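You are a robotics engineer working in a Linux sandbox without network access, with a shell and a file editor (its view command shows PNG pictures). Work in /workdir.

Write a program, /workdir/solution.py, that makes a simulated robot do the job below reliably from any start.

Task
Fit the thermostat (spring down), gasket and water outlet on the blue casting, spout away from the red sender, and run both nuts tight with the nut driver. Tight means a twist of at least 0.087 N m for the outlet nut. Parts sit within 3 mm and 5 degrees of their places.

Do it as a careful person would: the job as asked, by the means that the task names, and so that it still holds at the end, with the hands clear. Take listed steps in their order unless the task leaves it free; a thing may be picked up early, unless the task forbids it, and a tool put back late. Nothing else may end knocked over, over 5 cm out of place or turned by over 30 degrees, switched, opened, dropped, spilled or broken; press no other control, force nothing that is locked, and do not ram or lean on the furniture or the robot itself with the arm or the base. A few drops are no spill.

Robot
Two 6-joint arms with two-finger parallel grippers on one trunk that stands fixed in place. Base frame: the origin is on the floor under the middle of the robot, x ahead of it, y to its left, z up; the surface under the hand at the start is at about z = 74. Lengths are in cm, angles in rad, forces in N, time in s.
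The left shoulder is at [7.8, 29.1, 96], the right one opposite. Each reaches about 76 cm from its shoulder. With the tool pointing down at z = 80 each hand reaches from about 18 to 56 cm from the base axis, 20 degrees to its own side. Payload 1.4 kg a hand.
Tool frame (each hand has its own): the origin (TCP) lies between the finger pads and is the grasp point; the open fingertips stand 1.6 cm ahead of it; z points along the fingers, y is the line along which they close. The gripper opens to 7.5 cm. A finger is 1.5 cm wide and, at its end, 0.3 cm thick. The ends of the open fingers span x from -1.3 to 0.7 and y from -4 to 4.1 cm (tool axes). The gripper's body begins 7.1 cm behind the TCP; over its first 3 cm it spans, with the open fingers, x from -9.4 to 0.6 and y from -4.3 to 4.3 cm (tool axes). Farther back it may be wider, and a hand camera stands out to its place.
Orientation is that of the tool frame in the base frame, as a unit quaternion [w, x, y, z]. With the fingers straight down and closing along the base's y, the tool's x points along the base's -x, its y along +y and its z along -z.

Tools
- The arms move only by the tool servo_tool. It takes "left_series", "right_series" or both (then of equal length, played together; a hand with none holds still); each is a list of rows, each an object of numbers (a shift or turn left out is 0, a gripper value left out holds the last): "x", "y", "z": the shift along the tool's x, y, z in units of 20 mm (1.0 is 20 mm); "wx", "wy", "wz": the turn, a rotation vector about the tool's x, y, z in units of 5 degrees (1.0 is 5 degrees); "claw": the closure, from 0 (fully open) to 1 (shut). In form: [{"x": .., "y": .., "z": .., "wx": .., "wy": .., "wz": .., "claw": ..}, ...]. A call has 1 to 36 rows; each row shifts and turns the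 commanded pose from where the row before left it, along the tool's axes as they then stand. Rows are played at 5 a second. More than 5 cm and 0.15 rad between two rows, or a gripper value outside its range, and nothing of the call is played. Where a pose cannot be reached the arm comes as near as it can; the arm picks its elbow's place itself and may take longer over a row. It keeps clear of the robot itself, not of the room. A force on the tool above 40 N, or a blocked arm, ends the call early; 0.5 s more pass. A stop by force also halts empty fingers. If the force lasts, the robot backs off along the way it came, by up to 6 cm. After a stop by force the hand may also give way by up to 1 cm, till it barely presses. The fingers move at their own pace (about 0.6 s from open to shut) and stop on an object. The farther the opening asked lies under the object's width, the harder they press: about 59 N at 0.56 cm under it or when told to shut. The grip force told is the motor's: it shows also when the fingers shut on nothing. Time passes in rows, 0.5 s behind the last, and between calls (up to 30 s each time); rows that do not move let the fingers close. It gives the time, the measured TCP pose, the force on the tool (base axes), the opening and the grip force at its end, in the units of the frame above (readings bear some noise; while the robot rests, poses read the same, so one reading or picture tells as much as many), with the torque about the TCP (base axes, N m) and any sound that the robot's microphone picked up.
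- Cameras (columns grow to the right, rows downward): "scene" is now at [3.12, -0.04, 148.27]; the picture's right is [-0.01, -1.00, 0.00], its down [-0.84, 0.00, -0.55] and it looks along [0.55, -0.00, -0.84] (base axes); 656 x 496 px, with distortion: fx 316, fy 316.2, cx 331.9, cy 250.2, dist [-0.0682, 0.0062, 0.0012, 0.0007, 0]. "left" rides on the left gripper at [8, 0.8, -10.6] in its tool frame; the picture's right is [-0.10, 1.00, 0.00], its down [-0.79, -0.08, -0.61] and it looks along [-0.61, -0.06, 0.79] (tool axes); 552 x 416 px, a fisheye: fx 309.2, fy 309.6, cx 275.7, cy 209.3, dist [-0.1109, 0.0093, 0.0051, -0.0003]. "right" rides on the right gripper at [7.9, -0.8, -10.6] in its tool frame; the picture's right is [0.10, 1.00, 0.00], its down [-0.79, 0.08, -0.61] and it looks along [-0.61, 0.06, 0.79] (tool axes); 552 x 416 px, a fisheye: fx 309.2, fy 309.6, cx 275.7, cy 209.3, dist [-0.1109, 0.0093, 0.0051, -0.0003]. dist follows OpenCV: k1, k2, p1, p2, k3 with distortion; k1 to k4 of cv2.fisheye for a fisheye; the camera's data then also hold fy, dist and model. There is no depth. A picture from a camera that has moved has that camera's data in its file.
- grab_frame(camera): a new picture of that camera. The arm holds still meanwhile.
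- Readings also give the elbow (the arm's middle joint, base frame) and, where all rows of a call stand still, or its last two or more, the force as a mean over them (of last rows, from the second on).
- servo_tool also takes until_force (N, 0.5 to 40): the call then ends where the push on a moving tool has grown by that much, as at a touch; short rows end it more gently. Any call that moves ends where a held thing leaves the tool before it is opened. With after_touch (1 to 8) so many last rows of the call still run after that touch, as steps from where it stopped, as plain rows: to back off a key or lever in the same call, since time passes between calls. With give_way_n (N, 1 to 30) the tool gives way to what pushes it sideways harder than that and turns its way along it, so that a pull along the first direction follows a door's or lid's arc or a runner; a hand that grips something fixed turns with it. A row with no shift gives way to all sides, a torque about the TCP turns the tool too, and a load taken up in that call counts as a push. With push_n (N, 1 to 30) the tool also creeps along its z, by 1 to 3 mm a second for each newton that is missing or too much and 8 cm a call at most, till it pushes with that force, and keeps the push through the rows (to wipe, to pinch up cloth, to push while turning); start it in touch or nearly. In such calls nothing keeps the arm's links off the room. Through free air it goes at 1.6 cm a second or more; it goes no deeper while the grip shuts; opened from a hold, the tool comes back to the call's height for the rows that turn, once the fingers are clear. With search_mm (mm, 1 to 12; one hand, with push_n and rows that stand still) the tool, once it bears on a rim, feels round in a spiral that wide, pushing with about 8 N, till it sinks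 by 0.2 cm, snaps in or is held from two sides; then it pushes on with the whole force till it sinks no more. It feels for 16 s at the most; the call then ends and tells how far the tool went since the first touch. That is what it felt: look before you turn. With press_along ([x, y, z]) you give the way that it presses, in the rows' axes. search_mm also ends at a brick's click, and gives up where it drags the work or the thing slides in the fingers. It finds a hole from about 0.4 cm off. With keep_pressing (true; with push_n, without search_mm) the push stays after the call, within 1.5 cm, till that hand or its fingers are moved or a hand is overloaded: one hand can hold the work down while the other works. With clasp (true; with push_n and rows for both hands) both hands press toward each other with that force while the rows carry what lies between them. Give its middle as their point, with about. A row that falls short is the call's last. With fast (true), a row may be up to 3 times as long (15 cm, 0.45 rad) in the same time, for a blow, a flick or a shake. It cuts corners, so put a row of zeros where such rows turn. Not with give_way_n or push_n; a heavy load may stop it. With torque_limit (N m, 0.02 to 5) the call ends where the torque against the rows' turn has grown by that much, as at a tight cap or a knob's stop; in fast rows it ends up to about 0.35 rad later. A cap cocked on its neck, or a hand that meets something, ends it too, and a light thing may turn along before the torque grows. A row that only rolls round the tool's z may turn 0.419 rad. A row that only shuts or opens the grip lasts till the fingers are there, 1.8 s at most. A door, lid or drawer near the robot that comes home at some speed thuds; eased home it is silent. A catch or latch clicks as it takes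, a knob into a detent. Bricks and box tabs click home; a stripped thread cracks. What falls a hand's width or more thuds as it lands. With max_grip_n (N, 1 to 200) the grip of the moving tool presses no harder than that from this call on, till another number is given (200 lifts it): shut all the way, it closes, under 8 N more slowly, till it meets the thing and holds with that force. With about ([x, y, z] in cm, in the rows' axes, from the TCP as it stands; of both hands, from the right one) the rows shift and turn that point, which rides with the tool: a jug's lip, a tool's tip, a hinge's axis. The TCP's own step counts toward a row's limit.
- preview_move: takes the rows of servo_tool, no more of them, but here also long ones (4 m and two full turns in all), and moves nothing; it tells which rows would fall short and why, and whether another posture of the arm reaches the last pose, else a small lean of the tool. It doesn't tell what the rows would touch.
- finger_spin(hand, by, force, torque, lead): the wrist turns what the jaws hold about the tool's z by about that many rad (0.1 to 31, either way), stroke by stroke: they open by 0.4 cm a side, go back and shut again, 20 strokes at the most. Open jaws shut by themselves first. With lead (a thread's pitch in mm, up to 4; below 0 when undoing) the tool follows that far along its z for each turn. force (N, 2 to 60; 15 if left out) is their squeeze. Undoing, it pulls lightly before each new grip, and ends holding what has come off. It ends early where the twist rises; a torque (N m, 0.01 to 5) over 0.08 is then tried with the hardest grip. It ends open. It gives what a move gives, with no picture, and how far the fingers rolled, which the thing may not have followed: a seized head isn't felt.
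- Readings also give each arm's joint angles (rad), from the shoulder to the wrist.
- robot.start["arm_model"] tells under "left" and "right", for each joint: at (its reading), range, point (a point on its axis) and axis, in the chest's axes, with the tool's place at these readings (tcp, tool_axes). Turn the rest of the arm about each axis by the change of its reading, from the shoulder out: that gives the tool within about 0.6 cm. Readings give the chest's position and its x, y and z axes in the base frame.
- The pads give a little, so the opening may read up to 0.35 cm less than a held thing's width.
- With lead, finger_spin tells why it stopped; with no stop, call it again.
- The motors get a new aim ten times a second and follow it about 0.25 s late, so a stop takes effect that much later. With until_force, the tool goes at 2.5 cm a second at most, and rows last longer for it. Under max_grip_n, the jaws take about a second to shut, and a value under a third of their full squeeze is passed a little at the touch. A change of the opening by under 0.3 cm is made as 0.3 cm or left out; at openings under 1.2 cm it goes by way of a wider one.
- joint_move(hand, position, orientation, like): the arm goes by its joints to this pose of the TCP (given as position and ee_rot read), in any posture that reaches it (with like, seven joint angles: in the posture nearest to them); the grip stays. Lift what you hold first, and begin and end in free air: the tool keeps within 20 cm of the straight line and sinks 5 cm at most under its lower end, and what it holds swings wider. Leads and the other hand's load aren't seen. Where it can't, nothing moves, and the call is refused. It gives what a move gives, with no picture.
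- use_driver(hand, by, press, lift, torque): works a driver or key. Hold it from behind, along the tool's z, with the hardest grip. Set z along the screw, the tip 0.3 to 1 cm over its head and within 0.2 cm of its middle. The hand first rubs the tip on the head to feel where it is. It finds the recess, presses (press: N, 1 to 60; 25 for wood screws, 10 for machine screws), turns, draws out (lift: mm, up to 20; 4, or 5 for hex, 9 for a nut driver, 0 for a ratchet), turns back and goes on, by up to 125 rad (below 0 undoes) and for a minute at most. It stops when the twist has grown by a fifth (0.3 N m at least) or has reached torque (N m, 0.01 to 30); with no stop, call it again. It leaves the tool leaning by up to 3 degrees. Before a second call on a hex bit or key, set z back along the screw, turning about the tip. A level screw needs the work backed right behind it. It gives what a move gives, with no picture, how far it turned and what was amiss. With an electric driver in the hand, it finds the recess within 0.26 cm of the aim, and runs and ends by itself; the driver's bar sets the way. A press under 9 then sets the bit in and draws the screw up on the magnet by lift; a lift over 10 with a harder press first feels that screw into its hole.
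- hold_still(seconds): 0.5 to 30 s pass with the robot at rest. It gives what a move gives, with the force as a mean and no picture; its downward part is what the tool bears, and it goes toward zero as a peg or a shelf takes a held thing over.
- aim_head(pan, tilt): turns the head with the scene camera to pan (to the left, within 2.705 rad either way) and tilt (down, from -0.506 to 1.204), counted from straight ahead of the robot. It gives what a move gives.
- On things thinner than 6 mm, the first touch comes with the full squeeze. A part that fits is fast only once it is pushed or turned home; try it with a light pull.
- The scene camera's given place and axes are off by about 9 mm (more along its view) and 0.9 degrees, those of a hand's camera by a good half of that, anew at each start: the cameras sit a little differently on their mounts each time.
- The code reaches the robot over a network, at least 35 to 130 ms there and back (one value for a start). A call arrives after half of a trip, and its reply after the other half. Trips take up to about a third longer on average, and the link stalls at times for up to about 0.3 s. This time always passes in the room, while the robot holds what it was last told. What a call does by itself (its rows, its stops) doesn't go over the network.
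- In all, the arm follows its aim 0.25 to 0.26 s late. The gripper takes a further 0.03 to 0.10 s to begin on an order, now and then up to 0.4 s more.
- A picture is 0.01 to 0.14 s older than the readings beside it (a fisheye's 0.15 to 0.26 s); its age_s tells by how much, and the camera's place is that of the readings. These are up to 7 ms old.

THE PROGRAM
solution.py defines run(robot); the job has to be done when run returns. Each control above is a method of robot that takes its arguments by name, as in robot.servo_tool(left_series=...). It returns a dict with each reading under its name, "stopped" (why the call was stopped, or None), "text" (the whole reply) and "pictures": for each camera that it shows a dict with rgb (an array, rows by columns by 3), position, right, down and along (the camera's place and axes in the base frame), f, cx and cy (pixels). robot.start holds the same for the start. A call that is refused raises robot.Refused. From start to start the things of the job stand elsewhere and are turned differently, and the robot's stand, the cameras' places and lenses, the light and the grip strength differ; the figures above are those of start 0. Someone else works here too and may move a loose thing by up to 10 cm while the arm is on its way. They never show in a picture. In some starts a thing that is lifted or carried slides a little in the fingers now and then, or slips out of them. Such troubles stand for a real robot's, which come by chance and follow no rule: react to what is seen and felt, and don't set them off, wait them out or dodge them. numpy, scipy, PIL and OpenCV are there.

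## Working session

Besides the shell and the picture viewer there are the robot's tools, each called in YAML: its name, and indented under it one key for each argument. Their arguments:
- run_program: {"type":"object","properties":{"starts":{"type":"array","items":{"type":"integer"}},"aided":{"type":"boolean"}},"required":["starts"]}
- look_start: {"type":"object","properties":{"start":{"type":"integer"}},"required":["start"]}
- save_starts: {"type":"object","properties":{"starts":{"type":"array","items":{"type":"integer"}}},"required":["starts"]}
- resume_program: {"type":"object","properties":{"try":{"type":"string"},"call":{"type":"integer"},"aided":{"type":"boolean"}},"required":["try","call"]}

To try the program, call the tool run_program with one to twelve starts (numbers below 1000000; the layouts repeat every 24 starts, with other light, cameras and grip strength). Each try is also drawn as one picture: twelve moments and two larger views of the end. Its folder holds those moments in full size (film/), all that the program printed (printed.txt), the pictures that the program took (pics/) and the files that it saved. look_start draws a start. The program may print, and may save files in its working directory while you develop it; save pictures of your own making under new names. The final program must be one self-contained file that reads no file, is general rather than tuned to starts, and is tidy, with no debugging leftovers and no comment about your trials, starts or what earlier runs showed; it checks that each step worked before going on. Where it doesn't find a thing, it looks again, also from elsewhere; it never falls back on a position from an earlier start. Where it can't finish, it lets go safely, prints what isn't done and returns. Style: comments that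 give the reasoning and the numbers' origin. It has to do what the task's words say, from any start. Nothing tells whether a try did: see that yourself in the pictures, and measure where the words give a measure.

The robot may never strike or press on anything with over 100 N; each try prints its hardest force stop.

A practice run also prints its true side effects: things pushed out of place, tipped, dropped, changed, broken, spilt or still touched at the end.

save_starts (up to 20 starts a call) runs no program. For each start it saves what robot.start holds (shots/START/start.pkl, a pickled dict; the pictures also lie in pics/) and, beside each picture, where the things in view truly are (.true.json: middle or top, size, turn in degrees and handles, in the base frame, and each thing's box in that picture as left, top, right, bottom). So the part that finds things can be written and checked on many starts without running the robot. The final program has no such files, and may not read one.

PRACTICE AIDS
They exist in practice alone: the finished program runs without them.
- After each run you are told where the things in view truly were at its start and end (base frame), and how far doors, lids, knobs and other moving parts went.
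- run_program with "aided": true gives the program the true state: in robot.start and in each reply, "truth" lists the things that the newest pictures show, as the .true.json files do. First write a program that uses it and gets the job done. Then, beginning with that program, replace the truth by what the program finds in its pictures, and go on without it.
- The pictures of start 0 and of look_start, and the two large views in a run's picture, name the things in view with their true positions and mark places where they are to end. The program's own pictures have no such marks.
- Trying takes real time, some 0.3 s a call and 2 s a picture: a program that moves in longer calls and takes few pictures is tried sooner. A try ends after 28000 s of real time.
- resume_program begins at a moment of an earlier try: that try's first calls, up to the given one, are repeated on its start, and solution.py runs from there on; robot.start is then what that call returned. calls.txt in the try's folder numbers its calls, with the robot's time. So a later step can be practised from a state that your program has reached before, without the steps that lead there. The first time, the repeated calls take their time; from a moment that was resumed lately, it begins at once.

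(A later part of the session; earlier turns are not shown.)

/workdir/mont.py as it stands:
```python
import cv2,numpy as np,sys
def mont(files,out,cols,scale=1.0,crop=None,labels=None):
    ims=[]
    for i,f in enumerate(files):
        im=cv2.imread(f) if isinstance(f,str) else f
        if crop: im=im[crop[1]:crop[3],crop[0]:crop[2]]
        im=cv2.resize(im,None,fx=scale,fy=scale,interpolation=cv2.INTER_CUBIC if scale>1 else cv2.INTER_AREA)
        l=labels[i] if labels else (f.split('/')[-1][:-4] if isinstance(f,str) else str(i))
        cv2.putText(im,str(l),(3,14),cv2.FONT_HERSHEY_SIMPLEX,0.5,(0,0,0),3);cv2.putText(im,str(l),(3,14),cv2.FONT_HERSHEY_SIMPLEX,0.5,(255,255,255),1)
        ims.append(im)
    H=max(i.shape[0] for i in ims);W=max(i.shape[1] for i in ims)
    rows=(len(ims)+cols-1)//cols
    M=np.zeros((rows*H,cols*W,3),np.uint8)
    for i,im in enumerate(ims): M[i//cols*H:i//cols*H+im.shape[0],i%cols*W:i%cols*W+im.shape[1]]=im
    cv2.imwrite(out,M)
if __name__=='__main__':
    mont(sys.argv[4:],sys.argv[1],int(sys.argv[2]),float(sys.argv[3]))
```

run_program:
  starts: [0,1,3,4,5,9,17,18,19,20,21,23]
  aided: true

```text
start 0: the program ran to its end; ended at 676 s after 282 calls; force stops 0; side effects: th driver is still touched; picture: runs/030_start0/film.png
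truly, at the start (base frame, cm): brass wax thermostat middle [42.0, 14.5, 75.8], turned -160.0 degrees; outlet gasket middle [61.0, 34.0, 76.4], turned -90.0 degrees; water outlet middle [61.4, -8.0, 79.2], turned -90.0 degrees; outlet nut middle [42.5, -4.1, 74.4], turned -63.0 degrees; outlet nut middle [46.8, -15.0, 75.9], turned 66.0 degrees; water jacket casting middle [53.7, 13.0, 79.0], turned -90.0 degrees; thermostat parts board middle [59.5, 12.0, 76.2], turned -90.0 degrees; stubby nut driver middle [51.0, -17.0, 80.4], turned -90.0 degrees
truly, at the end (base frame, cm): outlet gasket middle [54.4, 12.0, 81.1], turned -90.0 degrees; water outlet middle [55.8, 12.0, 84.9], turned -90.0 degrees; outlet nut middle [54.4, 7.4, 82.9], turned -60.0 degrees; outlet nut middle [54.5, 16.6, 82.3], turned 48.0 degrees; stubby nut driver middle [54.3, 16.8, 90.3], turned -6.0 degrees; water jacket casting middle [53.6, 13.0, 79.0], turned -90.0 degrees; thermostat parts board middle [59.5, 12.0, 76.2], turned -90.0 degrees; thermostat leaflet middle [86.0, 12.0, 87.3], turned -90.0 degrees
Trying again, since the gasket can't be made out in the hand.
Trying again, since a nut can't be made out on its stud.
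Trying again, since a nut can't be made out on its stud.
Trying again, since a nut can't be made out on its stud.
FAILED tightening the left nut Failed("a nut can't be made out on its stud")

start 1: the program ran to its end; ended at 867 s after 347 calls; force stops 0; side effects: none; picture: runs/030_start1/film.png
truly, at the start (base frame, cm): brass wax thermostat middle [35.1, -0.3, 75.9], turned -2.0 degrees; outlet gasket middle [56.0, 24.0, 76.4], turned -90.0 degrees; water outlet middle [62.8, 5.7, 79.2], turned -14.0 degrees; outlet nut middle [37.5, -21.1, 74.4], turned -41.0 degrees; outlet nut middle [40.3, -24.9, 75.9], turned -156.0 degrees; stubby nut driver middle [46.0, -27.0, 80.4], turned -90.0 degrees; water jacket casting middle [48.7, 3.0, 79.0], turned -90.0 degrees; thermostat parts board middle [54.5, 2.0, 76.2], turned -90.0 degrees
truly, at the end (base frame, cm): brass wax thermostat middle [49.5, 1.9, 80.1], turned -117.0 degrees; outlet gasket middle [49.5, 2.0, 81.1], turned -90.0 degrees; water outlet middle [50.8, 2.0, 84.9], turned -90.0 degrees; outlet nut middle [49.5, 6.6, 82.3], turned -14.0 degrees; outlet nut middle [49.5, -2.6, 82.9], turned -105.0 degrees; water jacket casting middle [48.7, 3.0, 79.0], turned -90.0 degrees; stubby nut driver middle [31.7, -1.3, 75.4], turned -49.0 degrees; thermostat parts board middle [54.5, 2.0, 76.2], turned -90.0 degrees; thermostat leaflet middle [81.0, 2.0, 87.3], turned -90.0 degrees
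Trying again, since the gasket can't be made out in the hand.
Trying again, since the right arm was stopped: stopped in row 6 (right hand): the held thing left the tool; the commanded pose is now the measured one.
Trying again, since the socket does not go over the nut.
Trying again, since the nut driver is not between the fingers.
Trying again, since the nut driver can't be reached as it lies.
Trying again, since the nut driver can't be reached as it lies.
FAILED tightening the right nut Failed("the nut driver can't be reached as it lies")

start 3: the program ran to its end; ended at 1598 s after 635 calls; force stops 0; side effects: th driver is still touched; picture: runs/030_start3/film.png
truly, at the start (base frame, cm): brass wax thermostat middle [38.2, 24.3, 75.8], turned 94.0 degrees; outlet gasket middle [56.0, 24.0, 76.4], turned -90.0 degrees; water outlet middle [56.6, -20.7, 79.2], turned 71.0 degrees; outlet nut middle [37.7, 8.0, 74.4], turned -149.0 degrees; outlet nut middle [38.2, 5.3, 74.4], turned -157.0 degrees; water jacket casting middle [48.7, 3.0, 79.0], turned -90.0 degrees; stubby nut driver middle [46.0, -27.0, 80.4], turned -90.0 degrees; thermostat parts board middle [54.5, 2.0, 76.2], turned -90.0 degrees
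truly, at the end (base frame, cm): outlet gasket middle [49.5, 2.1, 81.1], turned -90.0 degrees; water outlet middle [50.9, 2.1, 84.9], turned -90.0 degrees; outlet nut middle [49.6, 6.6, 82.3], turned 145.0 degrees; outlet nut middle [49.5, -2.6, 82.3], turned 175.0 degrees; stubby nut driver middle [47.0, -27.1, 85.8], turned -24.0 degrees; water jacket casting middle [48.7, 3.0, 79.0], turned -90.0 degrees; thermostat parts board middle [54.5, 2.0, 76.2], turned -90.0 degrees; thermostat leaflet middle [81.0, 2.0, 87.3], turned -90.0 degrees
Trying again, since the board is not where it was.
Trying again, since the socket does not go over the nut.
Trying again, since the nut driver does not go into its holder.
Trying again, since the nut driver does not go into its holder.
Trying again, since the nut driver does not go into its holder.
FAILED putting the nut driver back Failed('the nut driver does not go into its holder')

start 4: the program ran to its end; ended at 440 s after 198 calls; force stops 0; side effects: none; picture: runs/030_start4/film.png
truly, at the start (base frame, cm): brass wax thermostat middle [40.5, 35.3, 75.9], turned 43.0 degrees; outlet gasket middle [61.0, 34.0, 76.4], turned -90.0 degrees; water outlet middle [56.5, -6.5, 79.2], turned -19.0 degrees; outlet nut middle [43.5, 25.6, 74.5], turned 90.0 degrees; stubby nut driver middle [51.0, -17.0, 80.4], turned -90.0 degrees; water jacket casting middle [53.7, 13.0, 79.0], turned -90.0 degrees; thermostat parts board middle [59.5, 12.0, 76.2], turned -90.0 degrees
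truly, at the end (base frame, cm): brass wax thermostat middle [54.6, 11.9, 80.1], turned -79.0 degrees; outlet gasket middle [54.6, 12.0, 81.1], turned -90.0 degrees; water outlet middle [56.5, -6.5, 79.2], turned -19.0 degrees; outlet nut middle [45.6, 16.8, 75.9], turned -9.0 degrees; outlet nut middle [43.5, 25.6, 74.5], turned 90.0 degrees; stubby nut driver middle [51.0, -17.0, 80.4], turned -90.0 degrees; water jacket casting middle [53.7, 13.0, 79.0], turned -90.0 degrees; thermostat parts board middle [59.5, 12.0, 76.2], turned -90.0 degrees
Trying again, since the left arm was stopped: stopped in row 8 (left hand): the held thing left the tool; the commanded pose is now the measured one.
Trying again, since the gasket was not found.
Trying again, since the gasket was not found.
FAILED the gasket Failed('the gasket was not found')

start 5: the program ran to its end; ended at 1171 s after 444 calls; force stops 0; side effects: none; picture: runs/030_start5/film.png
truly, at the start (base frame, cm): brass wax thermostat middle [37.2, 9.3, 75.8], turned 2.0 degrees; outlet gasket middle [56.0, 29.0, 76.4], turned -90.0 degrees; water outlet middle [63.4, 7.9, 79.2], turned 174.0 degrees; outlet nut middle [40.0, 18.3, 75.9], turned -30.0 degrees; outlet nut middle [39.8, -1.1, 75.9], turned 134.0 degrees; stubby nut driver middle [46.0, -22.0, 80.4], turned -90.0 degrees; water jacket casting middle [48.7, 8.0, 79.0], turned -90.0 degrees; thermostat parts board middle [54.5, 7.0, 76.2], turned -90.0 degrees
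truly, at the end (base frame, cm): outlet gasket middle [49.5, 7.0, 81.1], turned -91.0 degrees; water outlet middle [50.8, 6.9, 84.9], turned -90.0 degrees; outlet nut middle [49.5, 2.4, 82.3], turned -50.0 degrees; stubby nut driver middle [46.0, -22.0, 80.4], turned -80.0 degrees
Trying again, since the left arm was stopped: stopped in row 6 (left hand): the held thing left the tool; the commanded pose is now the measured one.
Trying again, since the left arm was stopped: stopped in row 7 (left hand): the held thing left the tool; the commanded pose is now the measured one.
Trying again, since a nut can't be made out on its stud.
Trying again, since a nut can't be made out on its stud.
DONE

start 9: the program ran to its end; ended at 376 s after 156 calls; force stops 0; side effects: none; picture: runs/030_start9/film.png
truly, at the start (base frame, cm): brass wax thermostat middle [38.1, 8.2, 75.8], turned -93.0 degrees; outlet gasket middle [56.0, 24.0, 76.4], turned -90.0 degrees; water outlet middle [57.7, -15.4, 79.2], turned 66.0 degrees; outlet nut middle [39.0, -16.4, 74.5], turned 95.0 degrees; outlet nut middle [35.6, -11.1, 74.4], turned -144.0 degrees; stubby nut driver middle [46.0, -27.0, 80.4], turned -90.0 degrees; water jacket casting middle [48.7, 3.0, 79.0], turned -90.0 degrees; thermostat parts board middle [54.5, 2.0, 76.2], turned -90.0 degrees
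truly, at the end (base frame, cm): outlet gasket middle [49.5, 1.9, 81.1], turned -90.0 degrees; water outlet middle [50.8, 2.1, 84.9], turned -90.0 degrees; outlet nut middle [39.0, -16.4, 74.5], turned 95.0 degrees; outlet nut middle [49.5, 6.6, 82.9], turned -130.0 degrees; water jacket casting middle [48.7, 3.0, 79.0], turned -90.0 degrees; thermostat parts board middle [54.5, 2.0, 76.2], turned -90.0 degrees; stubby nut driver middle [46.0, -27.0, 80.4], turned -90.0 degrees; thermostat leaflet middle [81.0, 2.0, 87.3], turned -90.0 degrees
Trying again, since the nut can't be reached as it lies.
Trying again, since the nut can't be reached as it lies.
Trying again, since the nut can't be reached as it lies.
FAILED starting the right nut Failed("the nut can't be reached as it lies")

start 17: the program ran to its end; ended at 1422 s after 540 calls; force stops 0; side effects: th driver is still touched; picture: runs/030_start17/film.png
truly, at the start (base frame, cm): brass wax thermostat middle [46.9, 21.3, 77.3], turned 104.0 degrees; outlet gasket middle [56.0, 19.0, 76.4], turned -90.0 degrees; water outlet middle [57.8, -23.3, 79.2], turned 144.0 degrees; outlet nut middle [36.0, -24.3, 74.4], turned 104.0 degrees; outlet nut middle [38.6, -2.9, 74.4], turned -25.0 degrees; stubby nut driver middle [46.0, -32.0, 80.4], turned -90.0 degrees; water jacket casting middle [48.6, -2.0, 79.0], turned -90.0 degrees; thermostat parts board middle [54.5, -3.0, 76.2], turned -90.0 degrees
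truly, at the end (base frame, cm): outlet gasket middle [49.6, -3.1, 81.1], turned -90.0 degrees; water outlet middle [50.9, -3.0, 84.9], turned -90.0 degrees; outlet nut middle [49.5, -7.6, 82.3], turned 70.0 degrees; outlet nut middle [49.5, 1.6, 82.3], turned -101.0 degrees; stubby nut driver middle [47.3, -32.1, 85.7], turned -146.0 degrees; water jacket casting middle [48.7, -2.0, 79.0], turned -90.0 degrees; thermostat parts board middle [54.5, -3.0, 76.2], turned -90.0 degrees; thermostat leaflet middle [81.0, -3.0, 87.3], turned -89.0 degrees
Trying again, since the nut driver does not go into its holder.
Trying again, since the nut driver does not go into its holder.
Trying again, since the nut driver does not go into its holder.
FAILED putting the nut driver back Failed('the nut driver does not go into its holder')

start 18: the program ran to its end; ended at 1397 s after 520 calls; force stops 0; side effects: th driver is still touched; picture: runs/030_start18/film.png
truly, at the start (base frame, cm): brass wax thermostat middle [35.9, -10.9, 75.9], turned -135.0 degrees; outlet gasket middle [56.0, 24.0, 76.4], turned -90.0 degrees; water outlet middle [61.8, -0.4, 79.2], turned -72.0 degrees; outlet nut middle [44.0, -17.4, 75.9], turned 82.0 degrees; outlet nut middle [42.7, -21.2, 75.9], turned 94.0 degrees; stubby nut driver middle [46.0, -27.0, 80.4], turned -90.0 degrees
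truly, at the end (base frame, cm): outlet gasket middle [49.5, 2.1, 81.1], turned -90.0 degrees; water outlet middle [50.9, 2.1, 84.9], turned -89.0 degrees; outlet nut middle [49.5, 6.6, 82.3], turned 81.0 degrees; outlet nut middle [49.5, -2.6, 82.3], turned 93.0 degrees; stubby nut driver middle [47.0, -26.7, 86.0], turned -87.0 degrees; water jacket casting middle [48.7, 3.0, 79.0], turned -90.0 degrees; thermostat parts board middle [54.5, 2.0, 76.2], turned -90.0 degrees; thermostat leaflet middle [81.0, 2.0, 87.3], turned -90.0 degrees
Trying again, since the nut driver does not go into its holder.
Trying again, since the nut driver does not go into its holder.
Trying again, since the nut driver does not go into its holder.
FAILED putting the nut driver back Failed('the nut driver does not go into its holder')

start 19: the program ran to its end; ended at 531 s after 268 calls; force stops 0; side effects: none; picture: runs/030_start19/film.png
truly, at the start (base frame, cm): brass wax thermostat middle [35.1, 11.0, 75.8], turned 113.0 degrees; outlet gasket middle [56.0, 29.0, 76.4], turned -90.0 degrees; water outlet middle [56.5, -15.7, 79.2], turned 40.0 degrees; outlet nut middle [38.4, 22.6, 74.4], turned -70.0 degrees; outlet nut middle [46.2, -16.5, 75.9], turned -25.0 degrees; stubby nut driver middle [46.0, -22.0, 80.4], turned -90.0 degrees; water jacket casting middle [48.7, 8.0, 79.0], turned -90.0 degrees; thermostat parts board middle [54.5, 7.0, 76.2], turned -90.0 degrees
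truly, at the end (base frame, cm): outlet gasket middle [49.5, 7.0, 81.1], turned -90.0 degrees; water outlet middle [50.8, 7.0, 84.9], turned -90.0 degrees; outlet nut middle [49.6, 11.6, 82.9], turned -97.0 degrees; outlet nut middle [46.2, -16.5, 75.9], turned -25.0 degrees; stubby nut driver middle [46.0, -22.0, 80.4], turned -90.0 degrees; water jacket casting middle [48.7, 8.0, 79.0], turned -90.0 degrees; thermostat parts board middle [54.5, 7.0, 76.2], turned -90.0 degrees
Trying again, since the outlet can't be made out in the hand.
Trying again, since the outlet can't be made out in the hand.
Trying again, since the outlet can't be made out in the hand.
Trying again, since the left arm was stopped: stopped in row 5 (left hand): the held thing left the tool; the commanded pose is now the measured one.
Trying again, since the nut was not found.
Trying again, since the nut was not found.
FAILED starting the left nut Failed('the nut was not found')

start 20: the program ran to its end; ended at 229 s after 121 calls; force stops 0; side effects: none; picture: runs/030_start20/film.png
truly, at the start (base frame, cm): brass wax thermostat middle [36.6, 10.5, 75.8], turned 115.0 degrees; outlet gasket middle [56.0, 19.0, 76.4], turned -90.0 degrees; water outlet middle [53.6, -19.7, 79.2], turned 73.0 degrees; outlet nut middle [44.7, -14.3, 75.9], turned -132.0 degrees; outlet nut middle [39.0, -1.2, 74.5], turned 91.0 degrees; stubby nut driver middle [46.0, -32.0, 80.4], turned -90.0 degrees; water jacket casting middle [48.6, -2.0, 79.0], turned -90.0 degrees; thermostat parts board middle [54.5, -3.0, 76.2], turned -90.0 degrees
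truly, at the end (base frame, cm): brass wax thermostat middle [49.5, -3.0, 80.1], turned 86.0 degrees; outlet gasket middle [49.4, -3.0, 81.1], turned -90.0 degrees; water outlet middle [50.8, -3.0, 84.9], turned -90.0 degrees; outlet nut middle [44.7, -14.3, 75.9], turned -132.0 degrees; outlet nut middle [39.0, -1.2, 74.5], turned 91.0 degrees; water jacket casting middle [48.7, -2.0, 79.0], turned -90.0 degrees; thermostat parts board middle [54.5, -3.0, 76.2], turned -90.0 degrees; stubby nut driver middle [46.0, -32.0, 80.4], turned -90.0 degrees; thermostat leaflet middle [81.1, -1.7, 87.3], turned -90.0 degrees
Trying again, since the left arm was stopped: stopped in row 5 (left hand): the held thing left the tool; the commanded pose is now the measured one.
Trying again, since the outlet is not in its place.
FAILED the outlet Failed("a pose is out of the right arm's reach")

start 21: the program ran to its end; ended at 332 s after 135 calls; force stops 0; side effects: none; picture: runs/030_start21/film.png
truly, at the start (base frame, cm): brass wax thermostat middle [35.1, 2.9, 75.8], turned 165.0 degrees; outlet gasket middle [56.0, 24.0, 76.4], turned -90.0 degrees; water outlet middle [61.1, -14.3, 79.2], turned -105.0 degrees; outlet nut middle [36.0, 10.2, 74.4], turned -161.0 degrees; outlet nut middle [39.0, 12.8, 74.5], turned 90.0 degrees; water jacket casting middle [48.7, 3.0, 79.0], turned -90.0 degrees; stubby nut driver middle [46.0, -27.0, 80.4], turned -90.0 degrees; thermostat parts board middle [54.5, 2.0, 76.2], turned -90.0 degrees
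truly, at the end (base frame, cm): outlet gasket middle [49.5, 2.0, 81.1], turned -90.0 degrees; water outlet middle [50.9, 2.0, 84.9], turned -89.0 degrees; outlet nut middle [49.5, 6.6, 82.9], turned 159.0 degrees; outlet nut middle [39.0, 12.8, 74.5], turned 90.0 degrees; water jacket casting middle [48.7, 3.0, 79.0], turned -90.0 degrees; thermostat parts board middle [54.5, 2.0, 76.2], turned -90.0 degrees; stubby nut driver middle [46.0, -27.0, 80.4], turned -90.0 degrees; thermostat leaflet middle [81.0, 2.0, 87.3], turned -90.0 degrees
Trying again, since the nut can't be reached as it lies.
Trying again, since the nut can't be reached as it lies.
Trying again, since the nut can't be reached as it lies.
FAILED starting the right nut Failed("the nut can't be reached as it lies")

start 23: the program ran to its end; ended at 1277 s after 484 calls; force stops 0; side effects: none; picture: runs/030_start23/film.png
truly, at the start (base frame, cm): brass wax thermostat middle [41.4, 20.6, 77.4], turned -113.0 degrees; outlet gasket middle [56.0, 24.0, 76.4], turned -90.0 degrees; water outlet middle [58.0, -17.7, 79.2], turned 127.0 degrees; outlet nut middle [39.6, 0.3, 75.9], turned 37.0 degrees; outlet nut middle [38.7, -3.5, 74.4], turned -23.0 degrees; stubby nut driver middle [46.0, -27.0, 80.4], turned -90.0 degrees; water jacket casting middle [48.7, 3.0, 79.0], turned -90.0 degrees; thermostat parts board middle [54.5, 2.0, 76.2], turned -90.0 degrees
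truly, at the end (base frame, cm): outlet gasket middle [49.5, 1.9, 81.1], turned -91.0 degrees; water outlet middle [50.8, 2.1, 84.9], turned -90.0 degrees; outlet nut middle [49.5, -2.6, 82.3], turned -40.0 degrees; outlet nut middle [49.5, 6.6, 82.3], turned 21.0 degrees; stubby nut driver middle [46.0, -27.0, 80.4], turned -89.0 degrees
DONE
```

```bash
cd /workdir; ls; wc -l src/*.py devtools.py dev.py; ls runs | tail -20
```

```text
b.sh
base0.py
bundle.py
cam.py
dev.py
devtools.py
e2.py
e3.py
e4.py
ed.py
edge.py
fits.pkl
fits2.pkl
kin.py
mont.py
pics
runs
shots
solution.py
src
start0
t1.py
t10.py
t11.py
t12.py
t13.py
t14.py
t15.py
t16.py
t17.py
t18.py
t19.py
t2.py
t20.py
t21.py
t22.py
t23.py
t23b.py
t24.py
t25.py
t26.py
t27.py
t3.py
t4.py
t5.py
t6.py
t7.py
t8.py
t9.py
tab.py
up.py
v
v_driver.pkl
views.pkl
views2.pkl
views3.pkl
x.py
   153 src/10_geometry.py
   414 src/20_vision.py
   133 src/30_models.py
    65 src/40_estimate.py
   211 src/50_hand.py
   121 src/55_things.py
   198 src/60_bench.py
   209 src/70_handling.py
   238 src/80_job.py
   138 devtools.py
    51 dev.py
  1931 total
023_start9
024_start13
024_start2
025_start2
026_start2
027_start2
028_start2
029_start2
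030_start0
030_start1
030_start17
030_start18
030_start19
030_start20
030_start21
030_start23
030_start3
030_start4
030_start5
030_start9
```

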